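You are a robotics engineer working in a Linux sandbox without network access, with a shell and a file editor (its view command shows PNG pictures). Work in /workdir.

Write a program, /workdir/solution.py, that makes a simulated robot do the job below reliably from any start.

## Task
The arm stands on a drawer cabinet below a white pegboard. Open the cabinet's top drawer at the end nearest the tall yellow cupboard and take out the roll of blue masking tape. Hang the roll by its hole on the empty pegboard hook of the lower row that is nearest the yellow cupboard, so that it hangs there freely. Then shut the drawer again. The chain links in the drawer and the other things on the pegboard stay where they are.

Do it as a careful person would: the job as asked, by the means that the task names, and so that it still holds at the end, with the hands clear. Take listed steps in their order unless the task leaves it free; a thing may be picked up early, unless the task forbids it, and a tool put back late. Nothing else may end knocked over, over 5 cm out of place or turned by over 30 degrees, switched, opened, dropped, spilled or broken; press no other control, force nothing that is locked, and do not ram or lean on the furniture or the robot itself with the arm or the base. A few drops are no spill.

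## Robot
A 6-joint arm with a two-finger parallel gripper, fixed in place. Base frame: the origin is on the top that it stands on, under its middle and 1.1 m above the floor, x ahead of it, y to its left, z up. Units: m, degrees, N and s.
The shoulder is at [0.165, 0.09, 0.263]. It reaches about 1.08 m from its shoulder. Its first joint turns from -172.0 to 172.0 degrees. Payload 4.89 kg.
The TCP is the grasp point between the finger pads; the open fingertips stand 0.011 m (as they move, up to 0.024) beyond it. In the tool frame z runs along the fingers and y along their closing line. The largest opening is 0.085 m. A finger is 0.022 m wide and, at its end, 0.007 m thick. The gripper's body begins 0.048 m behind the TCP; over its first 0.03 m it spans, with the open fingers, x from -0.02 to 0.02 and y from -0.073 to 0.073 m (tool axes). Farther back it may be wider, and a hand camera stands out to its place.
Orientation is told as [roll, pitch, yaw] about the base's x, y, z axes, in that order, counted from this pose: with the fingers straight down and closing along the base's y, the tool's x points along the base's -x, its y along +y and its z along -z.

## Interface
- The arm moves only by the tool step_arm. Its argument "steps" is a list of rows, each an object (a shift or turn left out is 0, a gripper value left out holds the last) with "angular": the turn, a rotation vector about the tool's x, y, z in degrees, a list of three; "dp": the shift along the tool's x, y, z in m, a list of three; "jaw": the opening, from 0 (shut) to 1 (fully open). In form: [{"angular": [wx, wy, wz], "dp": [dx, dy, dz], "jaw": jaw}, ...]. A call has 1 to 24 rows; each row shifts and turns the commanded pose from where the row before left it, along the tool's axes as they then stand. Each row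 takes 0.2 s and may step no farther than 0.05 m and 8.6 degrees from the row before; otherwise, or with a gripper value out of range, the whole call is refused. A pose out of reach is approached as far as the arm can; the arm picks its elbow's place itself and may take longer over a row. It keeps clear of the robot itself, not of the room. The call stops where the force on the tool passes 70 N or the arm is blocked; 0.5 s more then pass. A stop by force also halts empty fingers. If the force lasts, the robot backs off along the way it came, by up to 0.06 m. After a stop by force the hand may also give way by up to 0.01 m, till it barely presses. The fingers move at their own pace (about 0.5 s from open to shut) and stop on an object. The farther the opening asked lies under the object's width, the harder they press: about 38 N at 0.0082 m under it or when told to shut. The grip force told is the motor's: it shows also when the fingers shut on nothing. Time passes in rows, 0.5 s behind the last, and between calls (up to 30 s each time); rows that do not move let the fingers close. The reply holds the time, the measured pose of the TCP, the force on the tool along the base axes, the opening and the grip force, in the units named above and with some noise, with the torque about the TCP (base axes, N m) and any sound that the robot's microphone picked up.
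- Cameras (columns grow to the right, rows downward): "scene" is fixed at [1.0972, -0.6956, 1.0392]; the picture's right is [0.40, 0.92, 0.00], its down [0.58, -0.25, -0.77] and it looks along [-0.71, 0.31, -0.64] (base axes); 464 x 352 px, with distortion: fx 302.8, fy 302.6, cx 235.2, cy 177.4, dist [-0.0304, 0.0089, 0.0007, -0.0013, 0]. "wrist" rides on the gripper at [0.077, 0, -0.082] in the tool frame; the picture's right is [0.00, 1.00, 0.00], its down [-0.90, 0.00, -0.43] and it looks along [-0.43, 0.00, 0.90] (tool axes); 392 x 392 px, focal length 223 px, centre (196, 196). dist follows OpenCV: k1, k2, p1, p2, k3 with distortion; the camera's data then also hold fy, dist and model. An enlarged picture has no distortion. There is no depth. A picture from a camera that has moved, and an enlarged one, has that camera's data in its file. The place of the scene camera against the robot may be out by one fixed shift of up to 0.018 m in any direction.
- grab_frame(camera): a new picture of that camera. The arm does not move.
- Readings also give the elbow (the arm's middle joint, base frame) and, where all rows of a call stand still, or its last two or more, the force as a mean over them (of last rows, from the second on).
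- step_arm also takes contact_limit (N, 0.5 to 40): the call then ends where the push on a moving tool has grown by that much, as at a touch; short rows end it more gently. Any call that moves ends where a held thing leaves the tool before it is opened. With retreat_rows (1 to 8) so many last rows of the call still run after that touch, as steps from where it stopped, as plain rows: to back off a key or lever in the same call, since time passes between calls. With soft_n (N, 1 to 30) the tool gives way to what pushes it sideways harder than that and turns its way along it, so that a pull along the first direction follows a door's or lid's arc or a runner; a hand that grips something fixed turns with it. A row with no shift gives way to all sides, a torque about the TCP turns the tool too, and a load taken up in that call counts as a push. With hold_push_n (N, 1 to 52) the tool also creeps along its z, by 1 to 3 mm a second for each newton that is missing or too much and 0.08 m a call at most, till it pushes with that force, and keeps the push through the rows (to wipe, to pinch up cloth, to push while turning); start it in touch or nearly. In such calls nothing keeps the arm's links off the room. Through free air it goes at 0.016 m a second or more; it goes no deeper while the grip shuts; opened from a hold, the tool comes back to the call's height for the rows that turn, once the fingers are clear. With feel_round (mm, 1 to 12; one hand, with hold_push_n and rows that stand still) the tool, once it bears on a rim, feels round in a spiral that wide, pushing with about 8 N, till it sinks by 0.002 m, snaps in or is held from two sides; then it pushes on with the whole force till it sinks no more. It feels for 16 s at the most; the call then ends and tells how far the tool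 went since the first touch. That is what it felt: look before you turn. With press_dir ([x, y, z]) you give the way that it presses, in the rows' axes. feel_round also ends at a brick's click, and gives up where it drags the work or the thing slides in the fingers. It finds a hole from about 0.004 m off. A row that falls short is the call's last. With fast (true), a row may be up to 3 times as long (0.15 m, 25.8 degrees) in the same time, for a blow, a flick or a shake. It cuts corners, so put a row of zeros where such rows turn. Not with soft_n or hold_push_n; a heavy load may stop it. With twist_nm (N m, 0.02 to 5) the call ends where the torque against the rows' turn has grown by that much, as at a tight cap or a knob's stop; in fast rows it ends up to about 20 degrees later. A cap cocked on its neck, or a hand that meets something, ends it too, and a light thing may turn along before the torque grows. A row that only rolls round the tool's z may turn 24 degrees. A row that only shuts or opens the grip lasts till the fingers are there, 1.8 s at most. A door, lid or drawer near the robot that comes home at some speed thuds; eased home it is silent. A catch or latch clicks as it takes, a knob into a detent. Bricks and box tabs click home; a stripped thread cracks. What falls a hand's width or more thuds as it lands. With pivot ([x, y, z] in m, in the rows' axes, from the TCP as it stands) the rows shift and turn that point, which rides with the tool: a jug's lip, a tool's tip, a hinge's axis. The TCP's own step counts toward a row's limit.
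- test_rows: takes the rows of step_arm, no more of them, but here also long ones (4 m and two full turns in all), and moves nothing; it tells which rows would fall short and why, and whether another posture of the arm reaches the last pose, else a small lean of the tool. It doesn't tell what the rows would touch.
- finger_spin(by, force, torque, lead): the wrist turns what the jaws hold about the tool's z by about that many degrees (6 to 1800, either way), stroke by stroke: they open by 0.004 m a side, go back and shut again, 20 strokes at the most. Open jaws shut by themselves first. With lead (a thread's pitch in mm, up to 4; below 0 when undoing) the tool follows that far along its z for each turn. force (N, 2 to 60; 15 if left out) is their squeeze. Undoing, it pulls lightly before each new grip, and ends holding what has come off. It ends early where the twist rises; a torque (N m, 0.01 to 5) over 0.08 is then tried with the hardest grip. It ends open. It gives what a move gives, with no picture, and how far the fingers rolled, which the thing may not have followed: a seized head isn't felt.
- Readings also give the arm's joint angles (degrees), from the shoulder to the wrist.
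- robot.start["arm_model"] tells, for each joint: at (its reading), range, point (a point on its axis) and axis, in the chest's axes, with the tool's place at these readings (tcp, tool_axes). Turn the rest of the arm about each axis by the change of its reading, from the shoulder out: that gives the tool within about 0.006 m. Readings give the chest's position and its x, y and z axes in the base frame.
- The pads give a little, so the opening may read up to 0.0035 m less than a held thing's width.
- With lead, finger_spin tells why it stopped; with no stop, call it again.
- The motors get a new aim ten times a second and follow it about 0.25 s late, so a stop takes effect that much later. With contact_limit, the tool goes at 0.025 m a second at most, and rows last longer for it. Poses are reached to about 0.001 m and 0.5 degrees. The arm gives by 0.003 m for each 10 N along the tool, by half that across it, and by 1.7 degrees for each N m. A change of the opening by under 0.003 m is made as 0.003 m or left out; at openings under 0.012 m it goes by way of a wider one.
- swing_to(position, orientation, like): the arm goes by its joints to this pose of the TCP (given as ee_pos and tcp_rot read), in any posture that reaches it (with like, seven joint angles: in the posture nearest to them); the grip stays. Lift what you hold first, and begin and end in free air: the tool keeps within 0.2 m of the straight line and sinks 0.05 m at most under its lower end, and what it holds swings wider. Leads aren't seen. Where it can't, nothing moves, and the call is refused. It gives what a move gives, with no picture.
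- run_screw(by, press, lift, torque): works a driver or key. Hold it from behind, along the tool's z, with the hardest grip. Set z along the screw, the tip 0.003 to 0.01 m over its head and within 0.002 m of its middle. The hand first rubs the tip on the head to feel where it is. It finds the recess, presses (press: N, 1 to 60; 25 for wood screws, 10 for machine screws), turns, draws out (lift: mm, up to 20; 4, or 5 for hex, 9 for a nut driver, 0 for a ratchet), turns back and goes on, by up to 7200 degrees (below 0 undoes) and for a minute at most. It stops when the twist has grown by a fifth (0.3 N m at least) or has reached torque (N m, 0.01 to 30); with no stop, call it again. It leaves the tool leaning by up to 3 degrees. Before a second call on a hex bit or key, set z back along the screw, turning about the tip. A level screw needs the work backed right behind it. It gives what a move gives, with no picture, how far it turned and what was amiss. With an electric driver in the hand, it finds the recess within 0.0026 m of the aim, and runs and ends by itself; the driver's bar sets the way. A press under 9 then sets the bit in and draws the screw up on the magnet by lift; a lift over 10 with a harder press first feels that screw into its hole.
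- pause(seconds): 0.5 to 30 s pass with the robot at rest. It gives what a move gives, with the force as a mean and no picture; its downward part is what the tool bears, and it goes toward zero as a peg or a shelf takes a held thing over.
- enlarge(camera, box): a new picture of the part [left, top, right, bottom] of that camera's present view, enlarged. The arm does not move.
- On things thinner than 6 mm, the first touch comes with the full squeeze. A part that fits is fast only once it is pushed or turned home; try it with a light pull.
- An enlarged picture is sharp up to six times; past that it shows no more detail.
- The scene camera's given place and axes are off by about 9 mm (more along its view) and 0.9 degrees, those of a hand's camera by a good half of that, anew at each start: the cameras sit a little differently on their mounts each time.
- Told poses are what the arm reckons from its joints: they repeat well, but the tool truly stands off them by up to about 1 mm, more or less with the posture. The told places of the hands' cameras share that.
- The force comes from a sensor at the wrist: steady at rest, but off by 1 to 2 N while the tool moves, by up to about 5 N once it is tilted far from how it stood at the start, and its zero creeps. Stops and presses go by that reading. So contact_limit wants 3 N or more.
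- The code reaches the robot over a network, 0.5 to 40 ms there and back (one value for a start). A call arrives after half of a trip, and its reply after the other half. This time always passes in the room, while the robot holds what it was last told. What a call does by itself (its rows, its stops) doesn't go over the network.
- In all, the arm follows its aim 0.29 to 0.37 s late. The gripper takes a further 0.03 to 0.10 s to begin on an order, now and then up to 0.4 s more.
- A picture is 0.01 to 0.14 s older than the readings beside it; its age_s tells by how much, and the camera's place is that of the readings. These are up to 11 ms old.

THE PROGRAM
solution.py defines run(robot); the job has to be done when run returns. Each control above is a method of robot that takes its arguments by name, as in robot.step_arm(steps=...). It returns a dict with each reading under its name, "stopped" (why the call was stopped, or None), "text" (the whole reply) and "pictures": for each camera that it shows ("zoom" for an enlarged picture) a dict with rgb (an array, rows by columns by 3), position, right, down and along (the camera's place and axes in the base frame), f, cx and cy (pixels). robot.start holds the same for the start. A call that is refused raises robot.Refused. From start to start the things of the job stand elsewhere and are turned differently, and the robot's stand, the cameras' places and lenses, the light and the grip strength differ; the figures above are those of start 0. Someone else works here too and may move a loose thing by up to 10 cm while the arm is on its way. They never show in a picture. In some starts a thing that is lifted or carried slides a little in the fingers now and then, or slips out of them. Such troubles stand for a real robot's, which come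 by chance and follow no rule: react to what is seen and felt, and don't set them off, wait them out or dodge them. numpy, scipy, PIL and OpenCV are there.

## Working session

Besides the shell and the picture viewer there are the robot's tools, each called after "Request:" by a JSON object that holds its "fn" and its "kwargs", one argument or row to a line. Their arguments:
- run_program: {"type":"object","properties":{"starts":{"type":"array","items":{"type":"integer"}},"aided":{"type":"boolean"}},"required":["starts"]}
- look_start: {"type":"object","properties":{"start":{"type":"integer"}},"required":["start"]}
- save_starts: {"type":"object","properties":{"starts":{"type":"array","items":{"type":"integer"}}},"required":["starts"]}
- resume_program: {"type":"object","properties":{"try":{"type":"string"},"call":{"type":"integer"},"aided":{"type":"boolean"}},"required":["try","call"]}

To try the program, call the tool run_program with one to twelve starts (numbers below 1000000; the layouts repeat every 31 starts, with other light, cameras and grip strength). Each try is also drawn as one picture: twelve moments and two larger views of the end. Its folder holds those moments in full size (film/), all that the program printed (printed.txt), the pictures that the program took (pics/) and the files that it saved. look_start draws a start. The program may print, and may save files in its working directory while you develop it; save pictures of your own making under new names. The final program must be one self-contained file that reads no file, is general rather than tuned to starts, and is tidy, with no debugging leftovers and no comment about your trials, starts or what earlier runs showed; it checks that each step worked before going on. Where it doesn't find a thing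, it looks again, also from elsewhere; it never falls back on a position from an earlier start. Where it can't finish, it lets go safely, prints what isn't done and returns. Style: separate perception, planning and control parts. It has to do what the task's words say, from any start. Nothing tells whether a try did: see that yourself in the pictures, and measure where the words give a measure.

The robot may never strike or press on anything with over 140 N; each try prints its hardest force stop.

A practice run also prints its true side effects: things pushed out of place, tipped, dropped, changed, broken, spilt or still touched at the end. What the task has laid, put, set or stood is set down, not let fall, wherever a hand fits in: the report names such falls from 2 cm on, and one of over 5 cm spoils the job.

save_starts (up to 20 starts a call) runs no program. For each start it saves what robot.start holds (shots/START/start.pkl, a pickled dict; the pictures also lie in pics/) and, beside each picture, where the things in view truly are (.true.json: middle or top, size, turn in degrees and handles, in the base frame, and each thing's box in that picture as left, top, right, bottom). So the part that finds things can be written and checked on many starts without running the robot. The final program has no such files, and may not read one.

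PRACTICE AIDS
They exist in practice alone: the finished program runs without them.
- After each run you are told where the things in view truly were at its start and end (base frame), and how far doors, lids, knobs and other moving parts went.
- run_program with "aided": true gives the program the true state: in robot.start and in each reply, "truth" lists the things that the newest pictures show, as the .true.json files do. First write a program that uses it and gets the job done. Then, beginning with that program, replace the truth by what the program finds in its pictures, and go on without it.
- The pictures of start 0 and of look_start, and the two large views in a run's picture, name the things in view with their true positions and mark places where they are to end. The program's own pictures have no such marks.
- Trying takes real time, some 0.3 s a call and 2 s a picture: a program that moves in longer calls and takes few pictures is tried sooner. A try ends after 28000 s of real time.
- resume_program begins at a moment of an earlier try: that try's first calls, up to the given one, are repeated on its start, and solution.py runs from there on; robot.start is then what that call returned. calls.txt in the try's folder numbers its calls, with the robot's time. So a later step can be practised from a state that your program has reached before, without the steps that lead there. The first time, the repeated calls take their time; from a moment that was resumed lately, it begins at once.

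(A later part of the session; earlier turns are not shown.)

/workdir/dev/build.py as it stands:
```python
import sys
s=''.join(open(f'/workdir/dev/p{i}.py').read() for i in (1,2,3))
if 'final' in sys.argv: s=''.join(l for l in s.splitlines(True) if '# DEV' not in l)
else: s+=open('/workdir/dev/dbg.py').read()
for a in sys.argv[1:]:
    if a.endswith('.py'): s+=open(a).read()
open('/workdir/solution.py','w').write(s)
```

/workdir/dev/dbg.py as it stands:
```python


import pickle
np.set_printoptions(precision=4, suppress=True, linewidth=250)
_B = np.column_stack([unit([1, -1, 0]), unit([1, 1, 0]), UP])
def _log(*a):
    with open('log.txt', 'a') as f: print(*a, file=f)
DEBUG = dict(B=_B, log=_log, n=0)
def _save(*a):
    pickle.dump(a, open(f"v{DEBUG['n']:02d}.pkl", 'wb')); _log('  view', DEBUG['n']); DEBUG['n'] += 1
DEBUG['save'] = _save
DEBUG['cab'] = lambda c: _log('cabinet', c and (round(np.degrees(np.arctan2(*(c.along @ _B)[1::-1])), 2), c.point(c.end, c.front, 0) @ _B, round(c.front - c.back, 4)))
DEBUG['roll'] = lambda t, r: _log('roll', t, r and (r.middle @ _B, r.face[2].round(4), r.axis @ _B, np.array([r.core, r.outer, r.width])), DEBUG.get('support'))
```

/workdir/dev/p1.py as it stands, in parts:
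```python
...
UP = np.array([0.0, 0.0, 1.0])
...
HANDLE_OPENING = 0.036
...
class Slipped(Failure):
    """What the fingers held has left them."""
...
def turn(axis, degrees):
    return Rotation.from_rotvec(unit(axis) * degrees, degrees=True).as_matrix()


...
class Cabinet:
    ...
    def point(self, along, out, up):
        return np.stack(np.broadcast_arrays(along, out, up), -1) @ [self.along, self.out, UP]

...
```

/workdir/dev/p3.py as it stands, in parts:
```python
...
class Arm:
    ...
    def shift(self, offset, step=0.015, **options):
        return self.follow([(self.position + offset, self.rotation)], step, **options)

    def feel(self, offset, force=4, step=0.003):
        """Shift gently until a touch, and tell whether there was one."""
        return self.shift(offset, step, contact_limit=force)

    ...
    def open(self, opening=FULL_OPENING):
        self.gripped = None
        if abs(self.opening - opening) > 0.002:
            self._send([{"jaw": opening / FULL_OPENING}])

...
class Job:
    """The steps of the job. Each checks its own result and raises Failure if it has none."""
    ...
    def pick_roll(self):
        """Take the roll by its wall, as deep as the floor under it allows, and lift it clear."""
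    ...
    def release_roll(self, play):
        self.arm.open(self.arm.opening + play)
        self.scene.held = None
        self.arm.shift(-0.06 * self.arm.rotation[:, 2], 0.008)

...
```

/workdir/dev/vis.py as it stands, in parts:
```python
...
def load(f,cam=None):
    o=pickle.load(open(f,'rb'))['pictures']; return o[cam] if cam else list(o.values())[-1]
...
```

```bash
cd /workdir && for s in 202 204 207; do echo == $s; grep -n -A22 '^depth' runs/011_start$s/log.txt | cut -c1-230 | grep -v view | head -42; done
```

```text
== 202
90:depth 0.024421833289366982
91-  call 91.1 1 {} [ 0.6602  0.2255 -0.1068] F [ 0.1 -0.5  0.1] w 0.0408 0.2 None []
93-roll between (array([ 0.6606,  0.2735, -0.1209]), np.float64(-0.1084), array([0.0031, 0.0029, 1.    ]), array([0.0419, 0.056 , 0.025 ])) [([49, 43], [49, 44])]
94-  call 92.6 3 {} [ 0.6601  0.2255 -0.1067] F [-0.4 -0.6  0.4] w 0.0197 31.1 None []
95-  call 95.1 17 {} [0.6594 0.2251 0.0144] F [ 0.3 -0.3 -0.7] w 0.0 20.0 stopped in row 11: the held thing left the tool; the commanded pose is now the measured one []
96-choose look from 0.0 [-16.  46.  62.  90. 119. -57.] 0.052
97-  call 98.5 14 {} [0.657  0.3996 0.2093] F [-0.5  1.1 -0.2] w 0.0 19.7 None []
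98-  call 99.4 1 {} [0.6575 0.3993 0.2084] F [-1.   1.1  0.1] w 0.0 20.5 None []
99-  call 100.8 1 {} [0.6575 0.3994 0.2083] F [-0.8  1.1  0.3] w 0.0853 0.1 None []
102-  call 102.5 1 {} [0.6575 0.3994 0.2083] F [-1.   1.1  0.3] w 0.0391 0.1 None []
103-choose grasp the roll -0.05 [-39.  58.  96. 153.  93.   6.] 0.045
104-  call 105.9 14 {} [ 0.6593  0.2291 -0.024 ] F [-0.4  0.6  0.1] w 0.0391 0.0 None []
105-  call 106.8 1 {} [ 0.6594  0.2303 -0.0239] F [-0.1  0.1  0.4] w 0.0391 0.1 None []
107-roll near (array([ 0.66  ,  0.2713, -0.1215]), np.float64(-0.109), array([-0.0018,  0.0005,  1.    ]), array([0.0419, 0.056 , 0.025 ])) [([78, 78], [78, 78])]
108-roll both (array([ 0.6597,  0.2712, -0.121 ]), np.float64(-0.1085), array([0.0018, 0.0086, 1.    ]), array([0.0419, 0.056 , 0.025 ])) [([90, 90], [90, 90]), ([77, 78], [78, 78])]
109-  call 107.7 1 {} [ 0.6604  0.2241 -0.0608] F [0.3 0.  1. ] w 0.0391 0.0 None []
110-  call 108.6 1 {} [ 0.659   0.2241 -0.061 ] F [ 0.2 -0.2  0.7] w 0.0391 0.1 None []
111-  call 113.0 18 {'contact_limit': 4} [ 0.6594  0.2244 -0.1105] F [-0.4 -0.4  0.8] w 0.0391 0.1 stopped in row 18: the force on the tool changed by as much as was asked; the commanded pose now lies on the row's line, as far alo
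112:depth 0.024730082588358494
113-  call 113.8 1 {} [ 0.6592  0.2241 -0.1074] F [-0.1 -0.4 -0.5] w 0.0391 0.0 None []
115-roll between (array([ 0.66  ,  0.2716, -0.1213]), np.float64(-0.1088), array([0.0047, 0.0025, 1.    ]), array([0.0419, 0.056 , 0.025 ])) [([49, 42], [49, 44])]
116-  call 115.5 3 {} [ 0.6592  0.2241 -0.1065] F [-0.7 -0.3 -0.4] w 0.0197 30.4 None []
117-  call 119.6 17 {} [0.6591 0.2255 0.0989] F [-0.5  0.4 -0.6] w 0.0197 31.0 None []
119-roll held (array([0.6596, 0.2725, 0.0839]), np.float64(0.0964), array([0.008 , 0.0028, 1.    ]), array([0.0419, 0.056 , 0.025 ])) [([38, 35], [40, 38])]
120-   in hand [-0.0007  0.0471  0.0024] [-0.0045 -0.0007 -1.    ]
121-choose hang the roll 0.97 [-69.  57.  34. 182. 156. 104.] 0.026
122-choose hang the roll 1.96 [-61.  47.  55. 191. 156. 104.] 0.022
123-  call 125.2 24 {} [ 0.8443 -0.2     0.5115] F [ 0.2  2.8 -0.1] w 0.019 30.7 None []
124-  call 126.9 5 {} [ 0.7793 -0.261   0.5789] F [-0.5  2.8  0.6] w 0.019 30.6 None []
125-  call 127.7 1 {} [ 0.7792 -0.2605  0.5788] F [-0.1  2.8  0.4] w 0.019 30.9 None []
127-roll held (array([ 0.7694, -0.278 ,  0.6242]), np.float64(0.6242), array([-0.1363,  0.9907,  0.0025]), array([0.0419, 0.056 , 0.025 ])) [([39, 37], [39, 37])]
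128-   in hand [-0.0005  0.047   0.0034] [ 0.0017  0.0021 -1.    ]
129-  call 133.3 24 {'contact_limit': 4} [ 0.7828 -0.3787  0.5785] F [-0.4  3.2  1.2] w 0.019 31.1 None []
130-  call 134.1 1 {'contact_limit': 4} [ 0.7832 -0.3838  0.5775] F [-0.4  3.5  0.5] w 0.019 30.3 None []
132-roll held (array([ 0.771 , -0.4002,  0.6227]), np.float64(0.6227), array([-0.0051,  1.    ,  0.0039]), array([0.0419, 0.056 , 0.025 ])) [([39, 37], [39, 37])]
133-   in hand [-0.0007  0.0469  0.0035] [-0.0056 -0.0015 -1.    ]
134-  call 135.0 1 {'contact_limit': 4} [ 0.7812 -0.3816  0.5782] F [-0.5  3.5  0.4] w 0.019 30.7 None []
== 204
93:depth 0.022831569540074426
94-  call 91.7 1 {} [ 0.6108  0.2758 -0.1065] F [ 0.   0.6 -0.6] w 0.04 0.0 None []
96-roll between (array([ 0.6116,  0.3226, -0.1221]), np.float64(-0.1096), array([-0.0008,  0.003 ,  1.    ]), array([0.0418, 0.0559, 0.025 ])) [([65, 51], [65, 54])]
97-  call 93.2 3 {} [ 0.6112  0.2758 -0.1063] F [-0.3 -0.1 -0.4] w 0.0197 24.4 None []
98-  call 95.7 17 {} [0.6112 0.2758 0.0078] F [-0.1  0.4 -1. ] w 0.0 20.2 stopped in row 10: the held thing left the tool; the commanded pose is now the measured one []
99-choose look from 0.0 [-11.  45.  62.  88. 117. -52.] 0.054
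100-  call 99.2 14 {} [0.6087 0.4483 0.2094] F [-0.4  0.9 -0.1] w 0.0 19.9 None []
101-  call 100.0 1 {} [0.6087 0.4487 0.2086] F [-0.4  1.   0.1] w 0.0 20.1 None []
102-  call 101.5 1 {} [0.6086 0.4487 0.2085] F [-0.7  1.3  0. ] w 0.0853 0.1 None []
105-  call 103.2 1 {} [0.6087 0.4487 0.2084] F [-0.4  1.3 -0.2] w 0.0397 0.1 None []
106-choose grasp the roll -0.05 [-34.  56. 101. 158.  93.  11.] 0.045
107-  call 106.7 14 {} [ 0.6116  0.2797 -0.0259] F [ 0.2  0.6 -0.5] w 0.0397 0.1 None []
108-  call 107.6 1 {} [ 0.6109  0.2787 -0.026 ] F [ 0.5  0.6 -0.5] w 0.0397 0.1 None []
110-roll near (array([ 0.6124,  0.3209, -0.1221]), np.float64(-0.1096), array([-0.0046,  0.0008,  1.    ]), array([0.0418, 0.0559, 0.025 ])) [([78, 78], [78, 78])]
111-roll both (array([ 0.6125,  0.3209, -0.1223]), np.float64(-0.1098), array([-0.0028,  0.0069,  1.    ]), array([0.0419, 0.0561, 0.025 ])) [([90, 90], [90, 90]), ([78, 78], [78, 78])]
112-  call 108.5 1 {} [ 0.6128  0.2734 -0.062 ] F [-0.2  0.2 -0.8] w 0.0397 0.0 None []
113-  call 109.4 1 {} [ 0.6121  0.2738 -0.0621] F [0.3 0.3 0. ] w 0.0397 0.0 None []
114-  call 113.7 18 {'contact_limit': 4} [ 0.6128  0.2738 -0.1096] F [-0.1 -0.2  0.8] w 0.0397 0.0 stopped in row 18: the force on the tool changed by as much as was asked; the commanded pose now lies on the row's line, as far alo
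115:depth 0.022319422254889493
116-  call 114.6 1 {} [ 0.6124  0.2738 -0.1061] F [ 0.1  0.4 -0.7] w 0.0397 0.0 None []
118-roll between (array([ 0.613 ,  0.3214, -0.1226]), np.float64(-0.1101), array([-0.0002,  0.0028,  1.    ]), array([0.0419, 0.0561, 0.025 ])) [([65, 50], [65, 54])]
119-  call 116.3 3 {} [ 0.6122  0.2737 -0.1061] F [ 0.1  0.4 -0.7] w 0.0191 25.3 None []
120-  call 120.4 17 {} [0.6118 0.2748 0.0994] F [ 0.3  0.4 -1.3] w 0.0191 25.0 None []
122-roll held (array([0.6135, 0.3215, 0.0827]), np.float64(0.0952), array([0.0011, 0.0017, 1.    ]), array([0.0419, 0.0561, 0.025 ])) [([51, 37], [53, 46])]
123-   in hand [-0.0017  0.0467  0.004 ] [-0.0029 -0.0018 -1.    ]
124-choose hang the roll 1.54 [-67.  45.  56. 191. 155. 118.] 0.028
125-choose hang the roll 2.14 [-58.  37.  70. 197. 155. 118.] 0.019
126-  call 126.2 24 {} [ 0.8108 -0.1283  0.5009] F [-1.3  1.1 -2.1] w 0.0183 25.1 None []
127-  call 128.1 6 {} [ 0.7402 -0.2055  0.5855] F [-0.7  0.4 -1.4] w 0.0183 24.7 None []
128-  call 128.9 1 {} [ 0.7396 -0.2051  0.5845] F [-0.7  0.  -1.6] w 0.0183 25.3 None []
130-roll held (array([ 0.7207, -0.2272,  0.6248]), np.float64(0.6249), array([-0.204 ,  0.9789,  0.0131]), array([0.0419, 0.0561, 0.025 ])) [([54, 47], [54, 47])]
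131-   in hand [-0.0013  0.0466  0.0048] [ 0.0128  0.001  -0.9999]
132-  call 134.5 24 {'contact_limit': 4} [ 0.7433 -0.3247  0.5843] F [-0.1  0.1 -1.2] w 0.0183 25.1 None []
133-  call 135.3 1 {'contact_limit': 4} [ 0.7432 -0.3299  0.5853] F [-0.4 -0.2 -1.2] w 0.0183 25.0 None []
135-roll held (array([ 0.7213, -0.3484,  0.6256]), np.float64(0.6258), array([-0.0505,  0.9986,  0.0123]), array([0.0419, 0.0561, 0.025 ])) [([52, 47], [54, 47])]
136-   in hand [-0.0013  0.0465  0.0046] [ 0.0089  0.004  -1.    ]
137-  call 136.3 1 {'contact_limit': 4} [ 0.7414 -0.3292  0.5846] F [ 0.   0.1 -1.1] w 0.0183 24.7 None []
== 207
93:depth 0.02422469099552182
94-  call 90.1 1 {} [ 0.6102  0.2755 -0.1065] F [-0.1  0.1 -0.1] w 0.0403 0.1 None []
96-roll between (array([ 0.611 ,  0.3225, -0.122 ]), np.float64(-0.1095), array([-0.0031,  0.0031,  1.    ]), array([0.0414, 0.0556, 0.025 ])) [([64, 52], [64, 52])]
97-  call 91.8 3 {} [ 0.6102  0.2754 -0.1064] F [-0.1 -0.   0.5] w 0.0195 40.1 None []
98-  call 94.5 17 {} [0.6094 0.2755 0.0287] F [-0.4 -0.4 -0.5] w 0.0 28.1 stopped in row 12: the held thing left the tool; the commanded pose is now the measured one []
99-choose look from 0.0 [-11.  45.  62.  88. 117. -52.] 0.055
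100-  call 97.9 14 {} [0.6085 0.4492 0.2091] F [-1.2  1.1  0.4] w 0.0 28.3 None []
101-  call 98.7 1 {} [0.6078 0.4498 0.2085] F [-0.9  0.9  0.6] w 0.0 27.9 None []
102-  call 100.1 1 {} [0.6078 0.4497 0.2084] F [-1.1  1.1  0.9] w 0.0853 0.0 None []
105-  call 101.5 1 {} [0.6078 0.4497 0.2084] F [-1.   1.   1.1] w 0.0399 0.0 None []
106-choose grasp the roll -0.04 [-35.  56. 102. 157.  93.  10.] 0.042
107-  call 105.1 14 {} [ 0.6114  0.2753 -0.0238] F [0.4 0.1 0.5] w 0.0399 0.1 None []
108-  call 106.0 1 {} [ 0.61    0.2752 -0.025 ] F [-0.1 -0.6  0.5] w 0.0399 0.1 None []
110-roll near (array([ 0.6107,  0.3175, -0.1214]), np.float64(-0.1089), array([-0.0024, -0.0003,  1.    ]), array([0.0414, 0.0556, 0.025 ])) [([77, 77], [77, 78])]
111-roll both (array([ 0.6105,  0.3174, -0.1211]), np.float64(-0.1086), array([-0.0008,  0.0078,  1.    ]), array([0.0414, 0.0556, 0.025 ])) [([90, 90], [90, 90]), ([78, 77], [78, 78])]
112-  call 106.8 1 {} [ 0.6107  0.2716 -0.0607] F [-0.2  0.2  0.4] w 0.0399 0.0 None []
113-  call 107.6 1 {} [ 0.6099  0.271  -0.0611] F [-0.2 -0.4  0.3] w 0.0399 0.0 None []
114-  call 112.0 18 {'contact_limit': 4} [ 0.6105  0.2701 -0.1101] F [ 0.3 -0.6  1.2] w 0.0399 0.1 stopped in row 18: the force on the tool changed by as much as was asked; the commanded pose now lies on the row's line, as far alo
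115:depth 0.024067791702073946
116-  call 112.8 1 {} [ 0.6102  0.2703 -0.107 ] F [ 0.1 -0.6 -0.3] w 0.0399 0.0 None []
118-roll between (array([ 0.6107,  0.318 , -0.122 ]), np.float64(-0.1095), array([-0.0023,  0.004 ,  1.    ]), array([0.0414, 0.0556, 0.025 ])) [([64, 49], [64, 50])]
119-  call 114.2 3 {} [ 0.6103  0.2703 -0.1067] F [ 0.5 -0.9  0. ] w 0.0195 39.4 None []
120-  call 118.2 17 {} [0.6094 0.2707 0.1013] F [ 0.  -0.4 -1.4] w 0.0195 39.4 None []
122-roll held (array([0.6102, 0.3168, 0.0834]), np.float64(0.0959), array([-0.0012,  0.018 ,  0.9998]), array([0.0414, 0.0556, 0.025 ])) [([52, 38], [52, 46])]
123-   in hand [-0.0007  0.0464  0.0048] [ 0.0065  0.0058 -1.    ]
124-choose hang the roll 1.43 [-67.  47.  55. 200. 156.  98.] 0.025
125-choose hang the roll 2.26 [-59.  42.  67. 214. 154.  91.] 0.018
126-  call 123.9 24 {} [ 0.7898 -0.1642  0.5352] F [-3.2  2.1 -1. ] w 0.0189 39.4 None []
127-  call 125.3 4 {} [ 0.7276 -0.215   0.5761] F [-4.1  2.5 -1.6] w 0.0189 39.7 None []
128-  call 126.1 1 {} [ 0.7299 -0.2152  0.5782] F [-4.4  2.7 -1.1] w 0.0189 39.8 None []
130-roll held (array([ 0.72  , -0.2303,  0.6251]), np.float64(0.6237), array([-0.1821,  0.9768, -0.1125]), array([0.0414, 0.0556, 0.025 ])) [([50, 43], [50, 46])]
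131-   in hand [-0.0008  0.0468  0.0057] [ 0.0062 -0.0011 -1.    ]
132-  call 131.5 24 {'contact_limit': 4} [ 0.7312 -0.3341  0.5786] F [-4.1  2.7 -0.8] w 0.0189 40.4 None []
134-roll held (array([ 0.7198, -0.3503,  0.6243]), np.float64(0.6237), array([-0.03  ,  0.9984, -0.0474]), array([0.0414, 0.0556, 0.025 ])) [([50, 47], [52, 47])]
135-   in hand [-0.0006  0.0464  0.0054] [ 0.0017 -0.0021 -1.    ]
136-  call 132.4 1 {'contact_limit': 4} [ 0.7307 -0.3349  0.5783] F [-4.   2.7 -0.9] w 0.0189 39.7 None []
137-  call 137.1 24 {'contact_limit': 3} [ 0.7307 -0.3346  0.5415] F [-3.7  2.8  1.3] w 0.0189 40.2 stopped in row 21: the force on the tool changed by as much as was asked; the commanded pose now lies on the row's line, as far al
```

View /workdir/runs/011_start204/film.png

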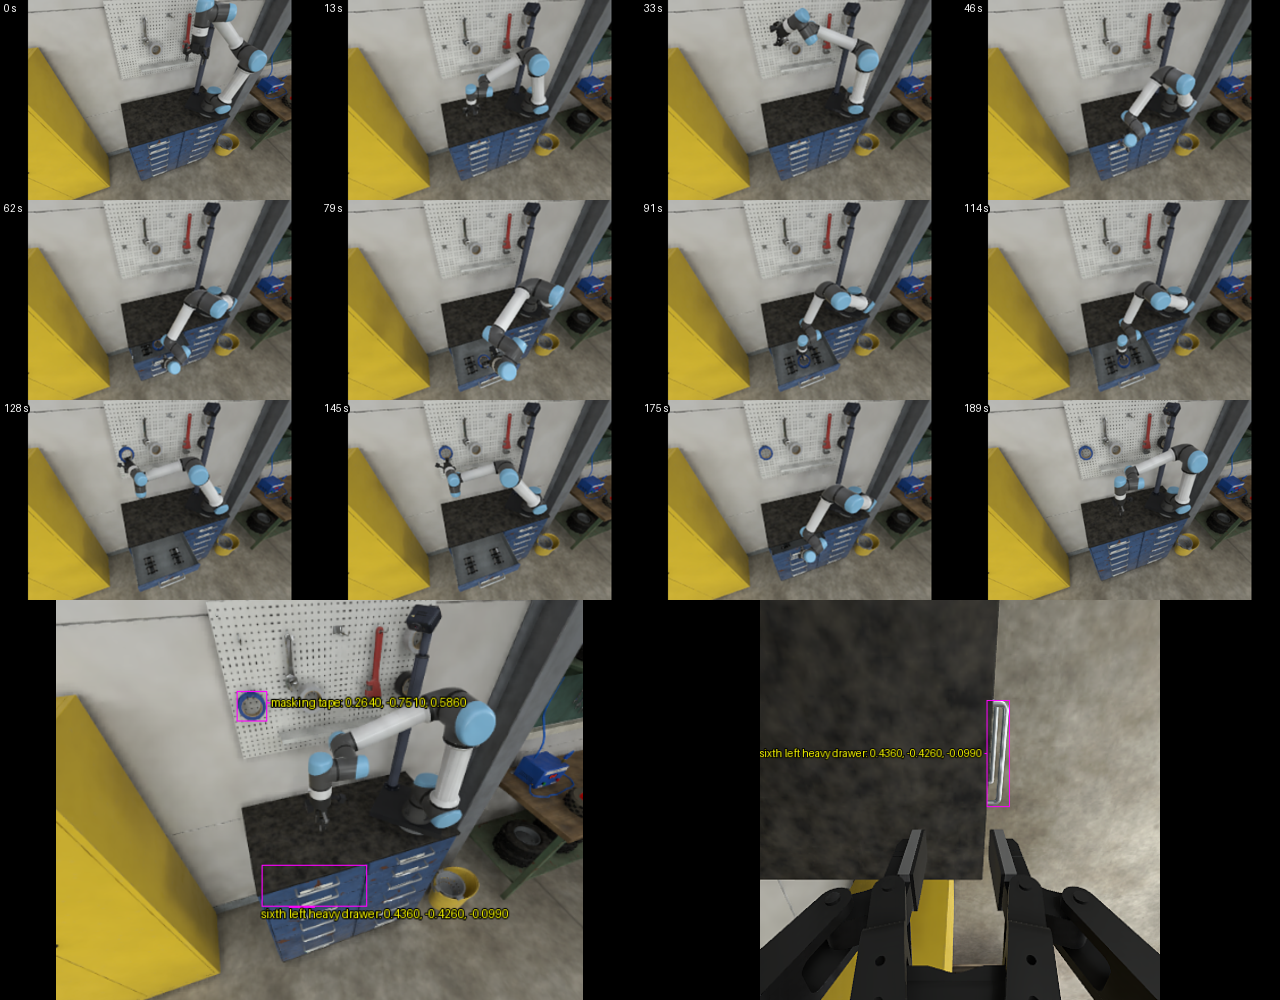

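```bash
cd /workdir && cat > tmp/sm3.py <<'E'
import glob,re,sys,numpy as np
np.set_printoptions(precision=1,suppress=True,linewidth=220)
num=lambda l:np.array([float(x) for x in re.findall(r'-?\d+\.?\d*(?:e-?\d+)?',re.sub(r'np.float\d\d','',l))])
for d in sorted(sum((glob.glob(f'runs/{p}_*') for p in sys.argv[1].split(',')),[])):
    L=open(d+'/log.txt').read().split('\n')
    h=np.array([num(l) for l in L if 'in hand' in l])
    r=np.array([num(l)[:3] for l in L if re.match(r'roll (overview|near|between) \(',l)])
    if len(h): print(d[5:], 'n',len(h),'hand range mm',np.ptp(h[:,:3],axis=0)*1000,'tilt',np.degrees(np.arccos(-h[:,5].clip(-1,1))).max().round(1),'roll range',np.ptp(r,axis=0)*1000,'None',sum(bool(re.match(r'(roll \w+|hook|foot|board|cabinet) None',l)) for l in L))
E
python3 tmp/sm3.py 009,010,011
```

```text
009_start10 n 4 hand range mm [0.1 0.8 0.5] tilt 0.0 roll range [1.  1.  2.7] None 0
009_start11 n 4 hand range mm [0.3 0.3 0.7] tilt 0.0 roll range [1.1 0.1 2.3] None 0
009_start12 n 4 hand range mm [0.3 0.3 0.7] tilt 0.0 roll range [0.1 0.5 1.6] None 0
009_start13 n 4 hand range mm [0.4 0.3 0.8] tilt 0.8 roll range [0.6 0.4 3. ] None 0
009_start14 n 4 hand range mm [0.7 0.3 1.7] tilt 0.8 roll range [1.6 0.6 2.4] None 0
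009_start38 n 4 hand range mm [0.7 0.2 1.3] tilt 0.8 roll range [0.7 1.9 1.8] None 0
009_start4 n 4 hand range mm [0.6 0.1 0.4] tilt 0.8 roll range [0.5 0.5 2.4] None 0
009_start5 n 4 hand range mm [0.8 0.5 0.5] tilt 0.0 roll range [0.2 0.4 1. ] None 0
009_start6 n 4 hand range mm [0.3 0.5 0.7] tilt 0.8 roll range [1.1 1.  3.9] None 0
009_start7 n 4 hand range mm [0.4 0.5 0.6] tilt 0.0 roll range [1.2 0.8 2. ] None 0
009_start8 n 4 hand range mm [0.3 0.3 0.8] tilt 0.0 roll range [0.  0.4 1.7] None 0
009_start9 n 4 hand range mm [0.4 0.2 0.4] tilt 0.8 roll range [1.2 0.5 2.3] None 0
010_start100 n 16 hand range mm [1.3 1.2 9.4] tilt 1.6 roll range [ 48.2 388.8 146.1] None 16
010_start101 n 4 hand range mm [0.3 0.2 1.7] tilt 0.8 roll range [0.6 1.3 3. ] None 0
010_start102 n 4 hand range mm [0.1 0.4 0.3] tilt 0.8 roll range [1.8 0.8 1.4] None 0
010_start103 n 4 hand range mm [0.2 0.5 0.2] tilt 0.0 roll range [0.4 0.4 1.5] None 0
010_start104 n 4 hand range mm [0.4 0.4 0.1] tilt 0.0 roll range [0.7 0.4 1.5] None 0
010_start106 n 4 hand range mm [0.6 0.3 0.3] tilt 0.0 roll range [0.9 1.3 1.1] None 0
010_start107 n 4 hand range mm [0.2 0.4 0.2] tilt 0.0 roll range [1.3 0.9 1.4] None 0
010_start108 n 4 hand range mm [0.1 0.1 0.2] tilt 0.0 roll range [0.7 0.1 1.7] None 0
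010_start109 n 4 hand range mm [0.4 0.3 0.9] tilt 0.8 roll range [0.8 0.5 5.3] None 0
010_start110 n 4 hand range mm [0.6 0.4 1.6] tilt 0.0 roll range [0.8 1.1 3.8] None 0
010_start111 n 4 hand range mm [0.6 0.7 0.5] tilt 0.8 roll range [0.5 0.3 2.3] None 0
011_start100 n 4 hand range mm [0.3 0.4 1.5] tilt 0.0 roll range [0.4 0.4 2.1] None 0
011_start105 n 4 hand range mm [0.4 0.6 1.1] tilt 0.0 roll range [1.  0.6 3.7] None 0
011_start200 n 4 hand range mm [0.2 0.5 2.4] tilt 0.0 roll range [1.  1.3 5.3] None 0
011_start201 n 4 hand range mm [0.6 0.2 1.5] tilt 0.0 roll range [0.9 1.2 1.7] None 0
011_start202 n 4 hand range mm [0.3 0.2 1.1] tilt 0.0 roll range [1.2 2.5 3.5] None 0
011_start203 n 4 hand range mm [0.3 0.6 1.2] tilt 0.8 roll range [0.7 0.6 4.7] None 0
011_start204 n 4 hand range mm [0.7 0.2 1. ] tilt 0.8 roll range [1.9 1.8 2.8] None 0
011_start205 n 4 hand range mm [0.6 0.4 0.3] tilt 0.0 roll range [0.6 0.6 1.6] None 0
011_start206 n 4 hand range mm [0.2 0.3 0.2] tilt 0.0 roll range [0.3 0.1 0.9] None 0
011_start207 n 4 hand range mm [0.2 0.4 0.9] tilt 0.0 roll range [1.  5.1 3.6] None 0
011_start208 n 4 hand range mm [0.3 0.6 0.2] tilt 0.0 roll range [1.  0.5 1.8] None 0
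011_start209 n 4 hand range mm [0.4 0.4 0.9] tilt 0.0 roll range [1.1 0.6 2.7] None 0
```

```bash
cd /workdir && python3 - <<'E'
import pickle
fp={}
for s in range(40):
    try:
        d=pickle.load(open(f'shots/{s}/start.pkl','rb')); fp[round(float(d['pictures']['scene']['f']),3)]=s
    except Exception as e: print(s,e)
print(len(fp))
open('dev/fp.py','w').write('\nFP=%r\n'%fp)
E
cat > dev/x3.py <<'E'

_run = run
def _fail_first(name, count, value=None):
    f = globals()[name]; left = [count]
    def g(*a, **k):
        r = f(*a, **k)
        if left[0] > 0:
            left[0] -= 1; _log('FORCED', name); return value
        return r
    globals()[name] = g
def _displace(du, dn, drop=0.0, tilt=0):
    mr = Job.move_roll
    def move_roll(self):
        for _ in range(3):
            try:
                self.pick_roll(); break
            except Failure as e: print('exp', e); self.scene.held = None
        a = self.arm; c = self.scene.cabinet
        a.shift(c.point(du, dn, 0)); a.shift((-0.07 - a.position[2]) * UP)
        if not drop: a.feel(-0.05 * UP, force=3)
        self.release_roll(0.012); a.shift(0.1 * UP)
        _log('DISPLACED')
        mr(self)
    Job.move_roll = move_roll
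def _abort(which):
    st = Job.slide_to; left = [1]
    def slide_to(self, travel, step, **o):
        if left[0] and ((which == 'open' and travel > 0.2) or (which == 'shut' and self.scene.travel > 0.2)):
            left[0] = 0; st(self, 0.15, step, **o); self.arm.open(HANDLE_OPENING)
            self.scene.travel += 0.02 if which == 'open' else -0.02
            raise Slipped('forced')
        st(self, travel, step, **o)
    Job.slide_to = slide_to
def _tilted(deg):
    h = Job.hover_over_roll; left = [1]
    def hover(self):
        g = h(self)
        if g and left[0]:
            left[0] = 0
            return g[0], g[1] @ turn([0, 1, 0], deg)
        return g
    Job.hover_over_roll = hover
def _nohook():
    h = Job.is_on_hook; left = [1]
    def f(self, r):
        if left[0]:
            left[0] = 0; return False
        return h(self, r)
    Job.is_on_hook = f
def run(robot):
    s = FP[round(float(robot.start['pictures']['scene']['f']), 3)]
    X = {0: "_displace(0,-0.06)", 1: "_displace(0,0.06)", 2: "_displace(0.035,0)", 3: "_displace(-0.035,-0.04)",
         4: "_displace(0.075,0,1)", 5: "_abort('open');_abort('shut')", 6: "_fail_first('fit_hook',1);_fail_first('find_handle',1);_fail_first('find_roll',2)",
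         7: "_fail_first('fit_hook',2);_fail_first('find_handle',2);_fail_first('find_roll',4)", 8: "_fail_first('fit_hook',3);_fail_first('find_cabinet',1);_nohook()",
         9: "_fail_first('calibrate_mount',9);_fail_first('find_cabinet',3)", 10: "_tilted(14)", 11: "_tilted(-14)"}
    print('EXP', X[s % 12]); exec(X[s % 12], globals())
    _run(robot)
E
python3 dev/build.py dev/fp.py dev/x3.py
```

```text
39
```

Request:
{"fn": "run_program", "kwargs": {
  "starts": [0,1,2,3,4,5,6,7,8,9,10,11]
}}

```text
start 0: the program ran to its end; ended at 116 s after 70 calls; force stops 1, the hardest at 70 N; side effects: none; picture: runs/012_start0/film.png
truly, at the start (base frame, m): sixth left heavy drawer middle [0.437, -0.426, -0.099], slid to 0.0 (shut 0.0, open 0.35); bottom left tool board hook top [0.266, -0.75, 0.622], turned 135.0 degrees
truly, at the end (base frame, m): sixth left heavy drawer middle [0.664, -0.199, -0.099], slid to 0.3217 (shut 0.0, open 0.35); masking tape middle [0.446, -0.419, 0.013], turned -123.0 degrees; bottom left tool board hook top [0.266, -0.75, 0.622], turned 135.0 degrees
truly, parts that move: sixth left heavy drawer slides from 0 (shut) to 350 (open) mm: 0 at the start, 0 to 321.7 on the way, 321.7 at the end; fifth left heavy drawer slides from 0 (shut) to 350 (open) mm: 0 at the start, 0 to 0 on the way, 0 at the end; fourth left heavy drawer slides from 0 (shut) to 350 (open) mm: 0 at the start, 0 to 0 on the way, 0 at the end
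EXP _displace(0,-0.06)
Not done: hang the roll on the hook, shut the drawer (the arm was stopped: stopped in row 12: the force on the tool passed its limit at 70 N (the readings are from after the stop); the commanded pose is now the measured one).

start 1: the program ran to its end; ended at 207 s after 113 calls; force stops 0; side effects: none; picture: runs/012_start1/film.png
truly, at the start (base frame, m): sixth left heavy drawer middle [0.437, -0.497, -0.099], slid to 0.0 (shut 0.0, open 0.35); bottom left tool board hook top [0.266, -0.821, 0.622], turned 135.0 degrees
truly, at the end (base frame, m): sixth left heavy drawer middle [0.437, -0.497, -0.099], slid to 0.0 (shut 0.0, open 0.35); masking tape middle [0.266, -0.821, 0.586], turned -35.0 degrees; bottom left tool board hook top [0.266, -0.821, 0.622], turned 135.0 degrees
truly, parts that move: sixth left heavy drawer slides from 0 (shut) to 350 (open) mm: 0 at the start, 0 to 323.3 on the way, 0 at the end; fifth left heavy drawer slides from 0 (shut) to 350 (open) mm: 0 at the start, 0 to 0 on the way, 0 at the end; fourth left heavy drawer slides from 0 (shut) to 350 (open) mm: 0 at the start, 0 to 0 on the way, 0 at the end
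EXP _displace(0,0.06)
The roll hangs on the hook and the drawer is shut.

start 2: the program ran to its end; ended at 203 s after 114 calls; force stops 0; side effects: none; picture: runs/012_start2/film.png
truly, at the start (base frame, m): sixth left heavy drawer middle [0.472, -0.461, -0.099], slid to 0.0 (shut 0.0, open 0.35); bottom left tool board hook top [0.301, -0.785, 0.622], turned 135.0 degrees; duct tape middle [0.122, -0.605, 0.585], turned -56.0 degrees; adjustable spanner middle [0.161, -0.672, 0.727], turned 50.0 degrees; pipe wrench middle [-0.1, -0.396, 0.665], turned 64.0 degrees; duct tape middle [-0.219, -0.264, 0.788], turned -56.0 degrees; duct tape middle [-0.219, -0.264, 0.586], turned -56.0 degrees
truly, at the end (base frame, m): sixth left heavy drawer middle [0.472, -0.461, -0.099], slid to -0.0 (shut 0.0, open 0.35); masking tape middle [0.297, -0.788, 0.585], turned -42.0 degrees; bottom left tool board hook top [0.301, -0.785, 0.622], turned 135.0 degrees
truly, parts that move: sixth left heavy drawer slides from 0 (shut) to 350 (open) mm: 0 at the start, 0 to 323.1 on the way, -0 at the end; fifth left heavy drawer slides from 0 (shut) to 350 (open) mm: 0 at the start, 0 to 0 on the way, 0 at the end; fourth left heavy drawer slides from 0 (shut) to 350 (open) mm: 0 at the start, 0 to 0 on the way, 0 at the end
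EXP _displace(0.035,0)
The roll hangs on the hook and the drawer is shut.

start 3: the program ran to its end; ended at 199 s after 113 calls; force stops 0; side effects: none; picture: runs/012_start3/film.png
truly, at the start (base frame, m): sixth left heavy drawer middle [0.436, -0.426, -0.099], slid to 0.0 (shut 0.0, open 0.35); bottom left tool board hook top [0.266, -0.75, 0.622], turned 135.0 degrees
truly, at the end (base frame, m): sixth left heavy drawer middle [0.436, -0.426, -0.099], slid to -0.0 (shut 0.0, open 0.35); masking tape middle [0.261, -0.754, 0.585], turned 127.0 degrees; bottom left tool board hook top [0.266, -0.75, 0.622], turned 135.0 degrees
truly, parts that move: sixth left heavy drawer slides from 0 (shut) to 350 (open) mm: 0 at the start, 0 to 323.3 on the way, -0 at the end; fifth left heavy drawer slides from 0 (shut) to 350 (open) mm: 0 at the start, 0 to 0 on the way, 0 at the end; fourth left heavy drawer slides from 0 (shut) to 350 (open) mm: 0 at the start, 0 to 0 on the way, 0 at the end
EXP _displace(-0.035,-0.04)
The roll hangs on the hook and the drawer is shut.

start 4: the program ran to its end; ended at 199 s after 112 calls; force stops 0; side effects: none; picture: runs/012_start4/film.png
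truly, at the start (base frame, m): sixth left heavy drawer middle [0.436, -0.497, -0.099], slid to 0.0 (shut 0.0, open 0.35); bottom left tool board hook top [0.266, -0.821, 0.622], turned 135.0 degrees
truly, at the end (base frame, m): sixth left heavy drawer middle [0.436, -0.497, -0.099], slid to 0.0 (shut 0.0, open 0.35); masking tape middle [0.257, -0.828, 0.585], turned 127.0 degrees; bottom left tool board hook top [0.266, -0.821, 0.622], turned 135.0 degrees
truly, parts that move: sixth left heavy drawer slides from 0 (shut) to 350 (open) mm: 0 at the start, 0 to 321.9 on the way, 0 at the end; fifth left heavy drawer slides from 0 (shut) to 350 (open) mm: 0 at the start, 0 to 0 on the way, 0 at the end; fourth left heavy drawer slides from 0 (shut) to 350 (open) mm: 0 at the start, 0 to 0 on the way, 0 at the end
EXP _displace(0.075,0,1)
The roll hangs on the hook and the drawer is shut.

start 5: the program ran to its end; ended at 110 s after 80 calls; force stops 0; side effects: none; picture: runs/012_start5/film.png
truly, at the start (base frame, m): sixth left heavy drawer middle [0.472, -0.462, -0.099], slid to 0.0 (shut 0.0, open 0.35); bottom left tool board hook top [0.301, -0.785, 0.622], turned 135.0 degrees
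truly, at the end (base frame, m): sixth left heavy drawer middle [0.569, -0.365, -0.099], slid to 0.1372 (shut 0.0, open 0.35); masking tape middle [0.564, -0.37, -0.12], turned -135.0 degrees; bottom left tool board hook top [0.301, -0.785, 0.622], turned 135.0 degrees; chain link middle [0.502, -0.263, -0.115], turned 131.0 degrees; chain link middle [0.673, -0.43, -0.115], turned 137.0 degrees
truly, parts that move: sixth left heavy drawer slides from 0 (shut) to 350 (open) mm: 0 at the start, 0 to 149.1 on the way, 137.2 at the end; fifth left heavy drawer slides from 0 (shut) to 350 (open) mm: 0 at the start, 0 to 0 on the way, 0 at the end; fourth left heavy drawer slides from 0 (shut) to 350 (open) mm: 0 at the start, 0 to 0 on the way, 0 at the end
EXP _abort('open');_abort('shut')
Not done: open the drawer, hang the roll on the hook, shut the drawer (the drawer did not move all the way).

start 6: the program ran to its end; ended at 199 s after 116 calls; force stops 0; side effects: none; picture: runs/012_start6/film.png
truly, at the start (base frame, m): sixth left heavy drawer middle [0.436, -0.426, -0.099], slid to 0.0 (shut 0.0, open 0.35); bottom left tool board hook top [0.266, -0.75, 0.622], turned 135.0 degrees
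truly, at the end (base frame, m): sixth left heavy drawer middle [0.436, -0.426, -0.099], slid to -0.0 (shut 0.0, open 0.35); masking tape middle [0.262, -0.755, 0.586], turned -39.0 degrees; bottom left tool board hook top [0.266, -0.75, 0.622], turned 135.0 degrees
truly, parts that move: sixth left heavy drawer slides from 0 (shut) to 350 (open) mm: 0 at the start, 0 to 322.7 on the way, -0 at the end; fifth left heavy drawer slides from 0 (shut) to 350 (open) mm: 0 at the start, 0 to 0 on the way, 0 at the end; fourth left heavy drawer slides from 0 (shut) to 350 (open) mm: 0 at the start, 0 to 0 on the way, 0 at the end
EXP _fail_first('fit_hook',1);_fail_first('find_handle',1);_fail_first('find_roll',2)
The roll hangs on the hook and the drawer is shut.

start 7: the program ran to its end; ended at 222 s after 140 calls; force stops 0; side effects: none; picture: runs/012_start7/film.png
truly, at the start (base frame, m): sixth left heavy drawer middle [0.437, -0.497, -0.099], slid to 0.0 (shut 0.0, open 0.35); bottom left tool board hook top [0.266, -0.821, 0.622], turned 135.0 degrees
truly, at the end (base frame, m): sixth left heavy drawer middle [0.437, -0.497, -0.099], slid to -0.0 (shut 0.0, open 0.35); masking tape middle [0.262, -0.825, 0.586], turned -40.0 degrees; bottom left tool board hook top [0.266, -0.821, 0.622], turned 135.0 degrees
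truly, parts that move: sixth left heavy drawer slides from 0 (shut) to 350 (open) mm: 0 at the start, 0 to 322.5 on the way, -0 at the end; fifth left heavy drawer slides from 0 (shut) to 350 (open) mm: 0 at the start, 0 to 0 on the way, 0 at the end; fourth left heavy drawer slides from 0 (shut) to 350 (open) mm: 0 at the start, 0 to 0 on the way, 0 at the end
EXP _fail_first('fit_hook',2);_fail_first('find_handle',2);_fail_first('find_roll',4)
The roll hangs on the hook and the drawer is shut.

start 8: the program ran to its end; ended at 298 s after 177 calls; force stops 0; side effects: none; picture: runs/012_start8/film.png
truly, at the start (base frame, m): sixth left heavy drawer middle [0.472, -0.461, -0.099], slid to 0.0 (shut 0.0, open 0.35); bottom left tool board hook top [0.301, -0.785, 0.622], turned 135.0 degrees; duct tape middle [0.122, -0.605, 0.585], turned -56.0 degrees
truly, at the end (base frame, m): sixth left heavy drawer middle [0.472, -0.461, -0.099], slid to 0.0 (shut 0.0, open 0.35); masking tape middle [0.3, -0.788, 0.586], turned -43.0 degrees; bottom left tool board hook top [0.301, -0.785, 0.622], turned 135.0 degrees
truly, parts that move: sixth left heavy drawer slides from 0 (shut) to 350 (open) mm: 0 at the start, 0 to 322.1 on the way, 0 at the end; fifth left heavy drawer slides from 0 (shut) to 350 (open) mm: 0 at the start, 0 to 0 on the way, 0 at the end; fourth left heavy drawer slides from 0 (shut) to 350 (open) mm: 0 at the start, 0 to 0 on the way, 0 at the end
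EXP _fail_first('fit_hook',3);_fail_first('find_cabinet',1);_nohook()
Trying again: the roll did not come to rest on the hook
The roll hangs on the hook and the drawer is shut.

start 9: the program ran to its end; ended at 185 s after 108 calls; force stops 0; side effects: none; picture: runs/012_start9/film.png
truly, at the start (base frame, m): sixth left heavy drawer middle [0.436, -0.426, -0.099], slid to 0.0 (shut 0.0, open 0.35); bottom left tool board hook top [0.266, -0.75, 0.622], turned 135.0 degrees
truly, at the end (base frame, m): sixth left heavy drawer middle [0.436, -0.426, -0.099], slid to 0.0 (shut 0.0, open 0.35); masking tape middle [0.259, -0.757, 0.585], turned -36.0 degrees; bottom left tool board hook top [0.266, -0.75, 0.622], turned 135.0 degrees
truly, parts that move: sixth left heavy drawer slides from 0 (shut) to 350 (open) mm: 0 at the start, 0 to 323.7 on the way, 0 at the end; fifth left heavy drawer slides from 0 (shut) to 350 (open) mm: 0 at the start, 0 to 0 on the way, 0 at the end; fourth left heavy drawer slides from 0 (shut) to 350 (open) mm: 0 at the start, 0 to 0 on the way, 0 at the end
EXP _fail_first('calibrate_mount',9);_fail_first('find_cabinet',3)
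The roll hangs on the hook and the drawer is shut.

start 10: the program ran to its end; ended at 166 s after 93 calls; force stops 0; side effects: none; picture: runs/012_start10/film.png
truly, at the start (base frame, m): sixth left heavy drawer middle [0.437, -0.497, -0.099], slid to 0.0 (shut 0.0, open 0.35); bottom left tool board hook top [0.266, -0.821, 0.622], turned 135.0 degrees; duct tape middle [0.087, -0.641, 0.585], turned -56.0 degrees; pipe wrench middle [-0.135, -0.431, 0.665], turned 64.0 degrees; adjustable spanner middle [0.126, -0.708, 0.727], turned 50.0 degrees
truly, at the end (base frame, m): sixth left heavy drawer middle [0.437, -0.497, -0.099], slid to -0.0 (shut 0.0, open 0.35); masking tape middle [0.265, -0.823, 0.586], turned -43.0 degrees; bottom left tool board hook top [0.266, -0.821, 0.622], turned 135.0 degrees
truly, parts that move: sixth left heavy drawer slides from 0 (shut) to 350 (open) mm: 0 at the start, 0 to 322.8 on the way, -0 at the end; fifth left heavy drawer slides from 0 (shut) to 350 (open) mm: 0 at the start, 0 to 0 on the way, 0 at the end; fourth left heavy drawer slides from 0 (shut) to 350 (open) mm: 0 at the start, 0 to 0 on the way, 0 at the end
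EXP _tilted(14)
The roll hangs on the hook and the drawer is shut.

start 11: the program ran to its end; ended at 120 s after 77 calls; force stops 0; side effects: none; picture: runs/012_start11/film.png
truly, at the start (base frame, m): sixth left heavy drawer middle [0.472, -0.462, -0.099], slid to 0.0 (shut 0.0, open 0.35); bottom left tool board hook top [0.301, -0.785, 0.622], turned 135.0 degrees; duct tape middle [0.122, -0.605, 0.585], turned -56.0 degrees; adjustable spanner middle [0.161, -0.672, 0.727], turned 50.0 degrees; pipe wrench middle [-0.1, -0.396, 0.665], turned 64.0 degrees
truly, at the end (base frame, m): sixth left heavy drawer middle [0.697, -0.237, -0.099], slid to 0.3179 (shut 0.0, open 0.35); masking tape middle [0.301, -0.786, 0.586], turned -43.0 degrees; bottom left tool board hook top [0.301, -0.785, 0.622], turned 135.0 degrees; adjustable spanner middle [0.161, -0.672, 0.727], turned 50.0 degrees; duct tape middle [0.122, -0.605, 0.585], turned -56.0 degrees
truly, parts that move: sixth left heavy drawer slides from 0 (shut) to 350 (open) mm: 0 at the start, 0 to 317.9 on the way, 317.9 at the end; fifth left heavy drawer slides from 0 (shut) to 350 (open) mm: 0 at the start, 0 to 0 on the way, 0 at the end; fourth left heavy drawer slides from 0 (shut) to 350 (open) mm: 0 at the start, 0 to 0 on the way, 0 at the end
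EXP _tilted(-14)
Not done: hang the roll on the hook, shut the drawer (the arm fell short of its goal).
The hand could not get clear (the arm fell short of its goal).
```

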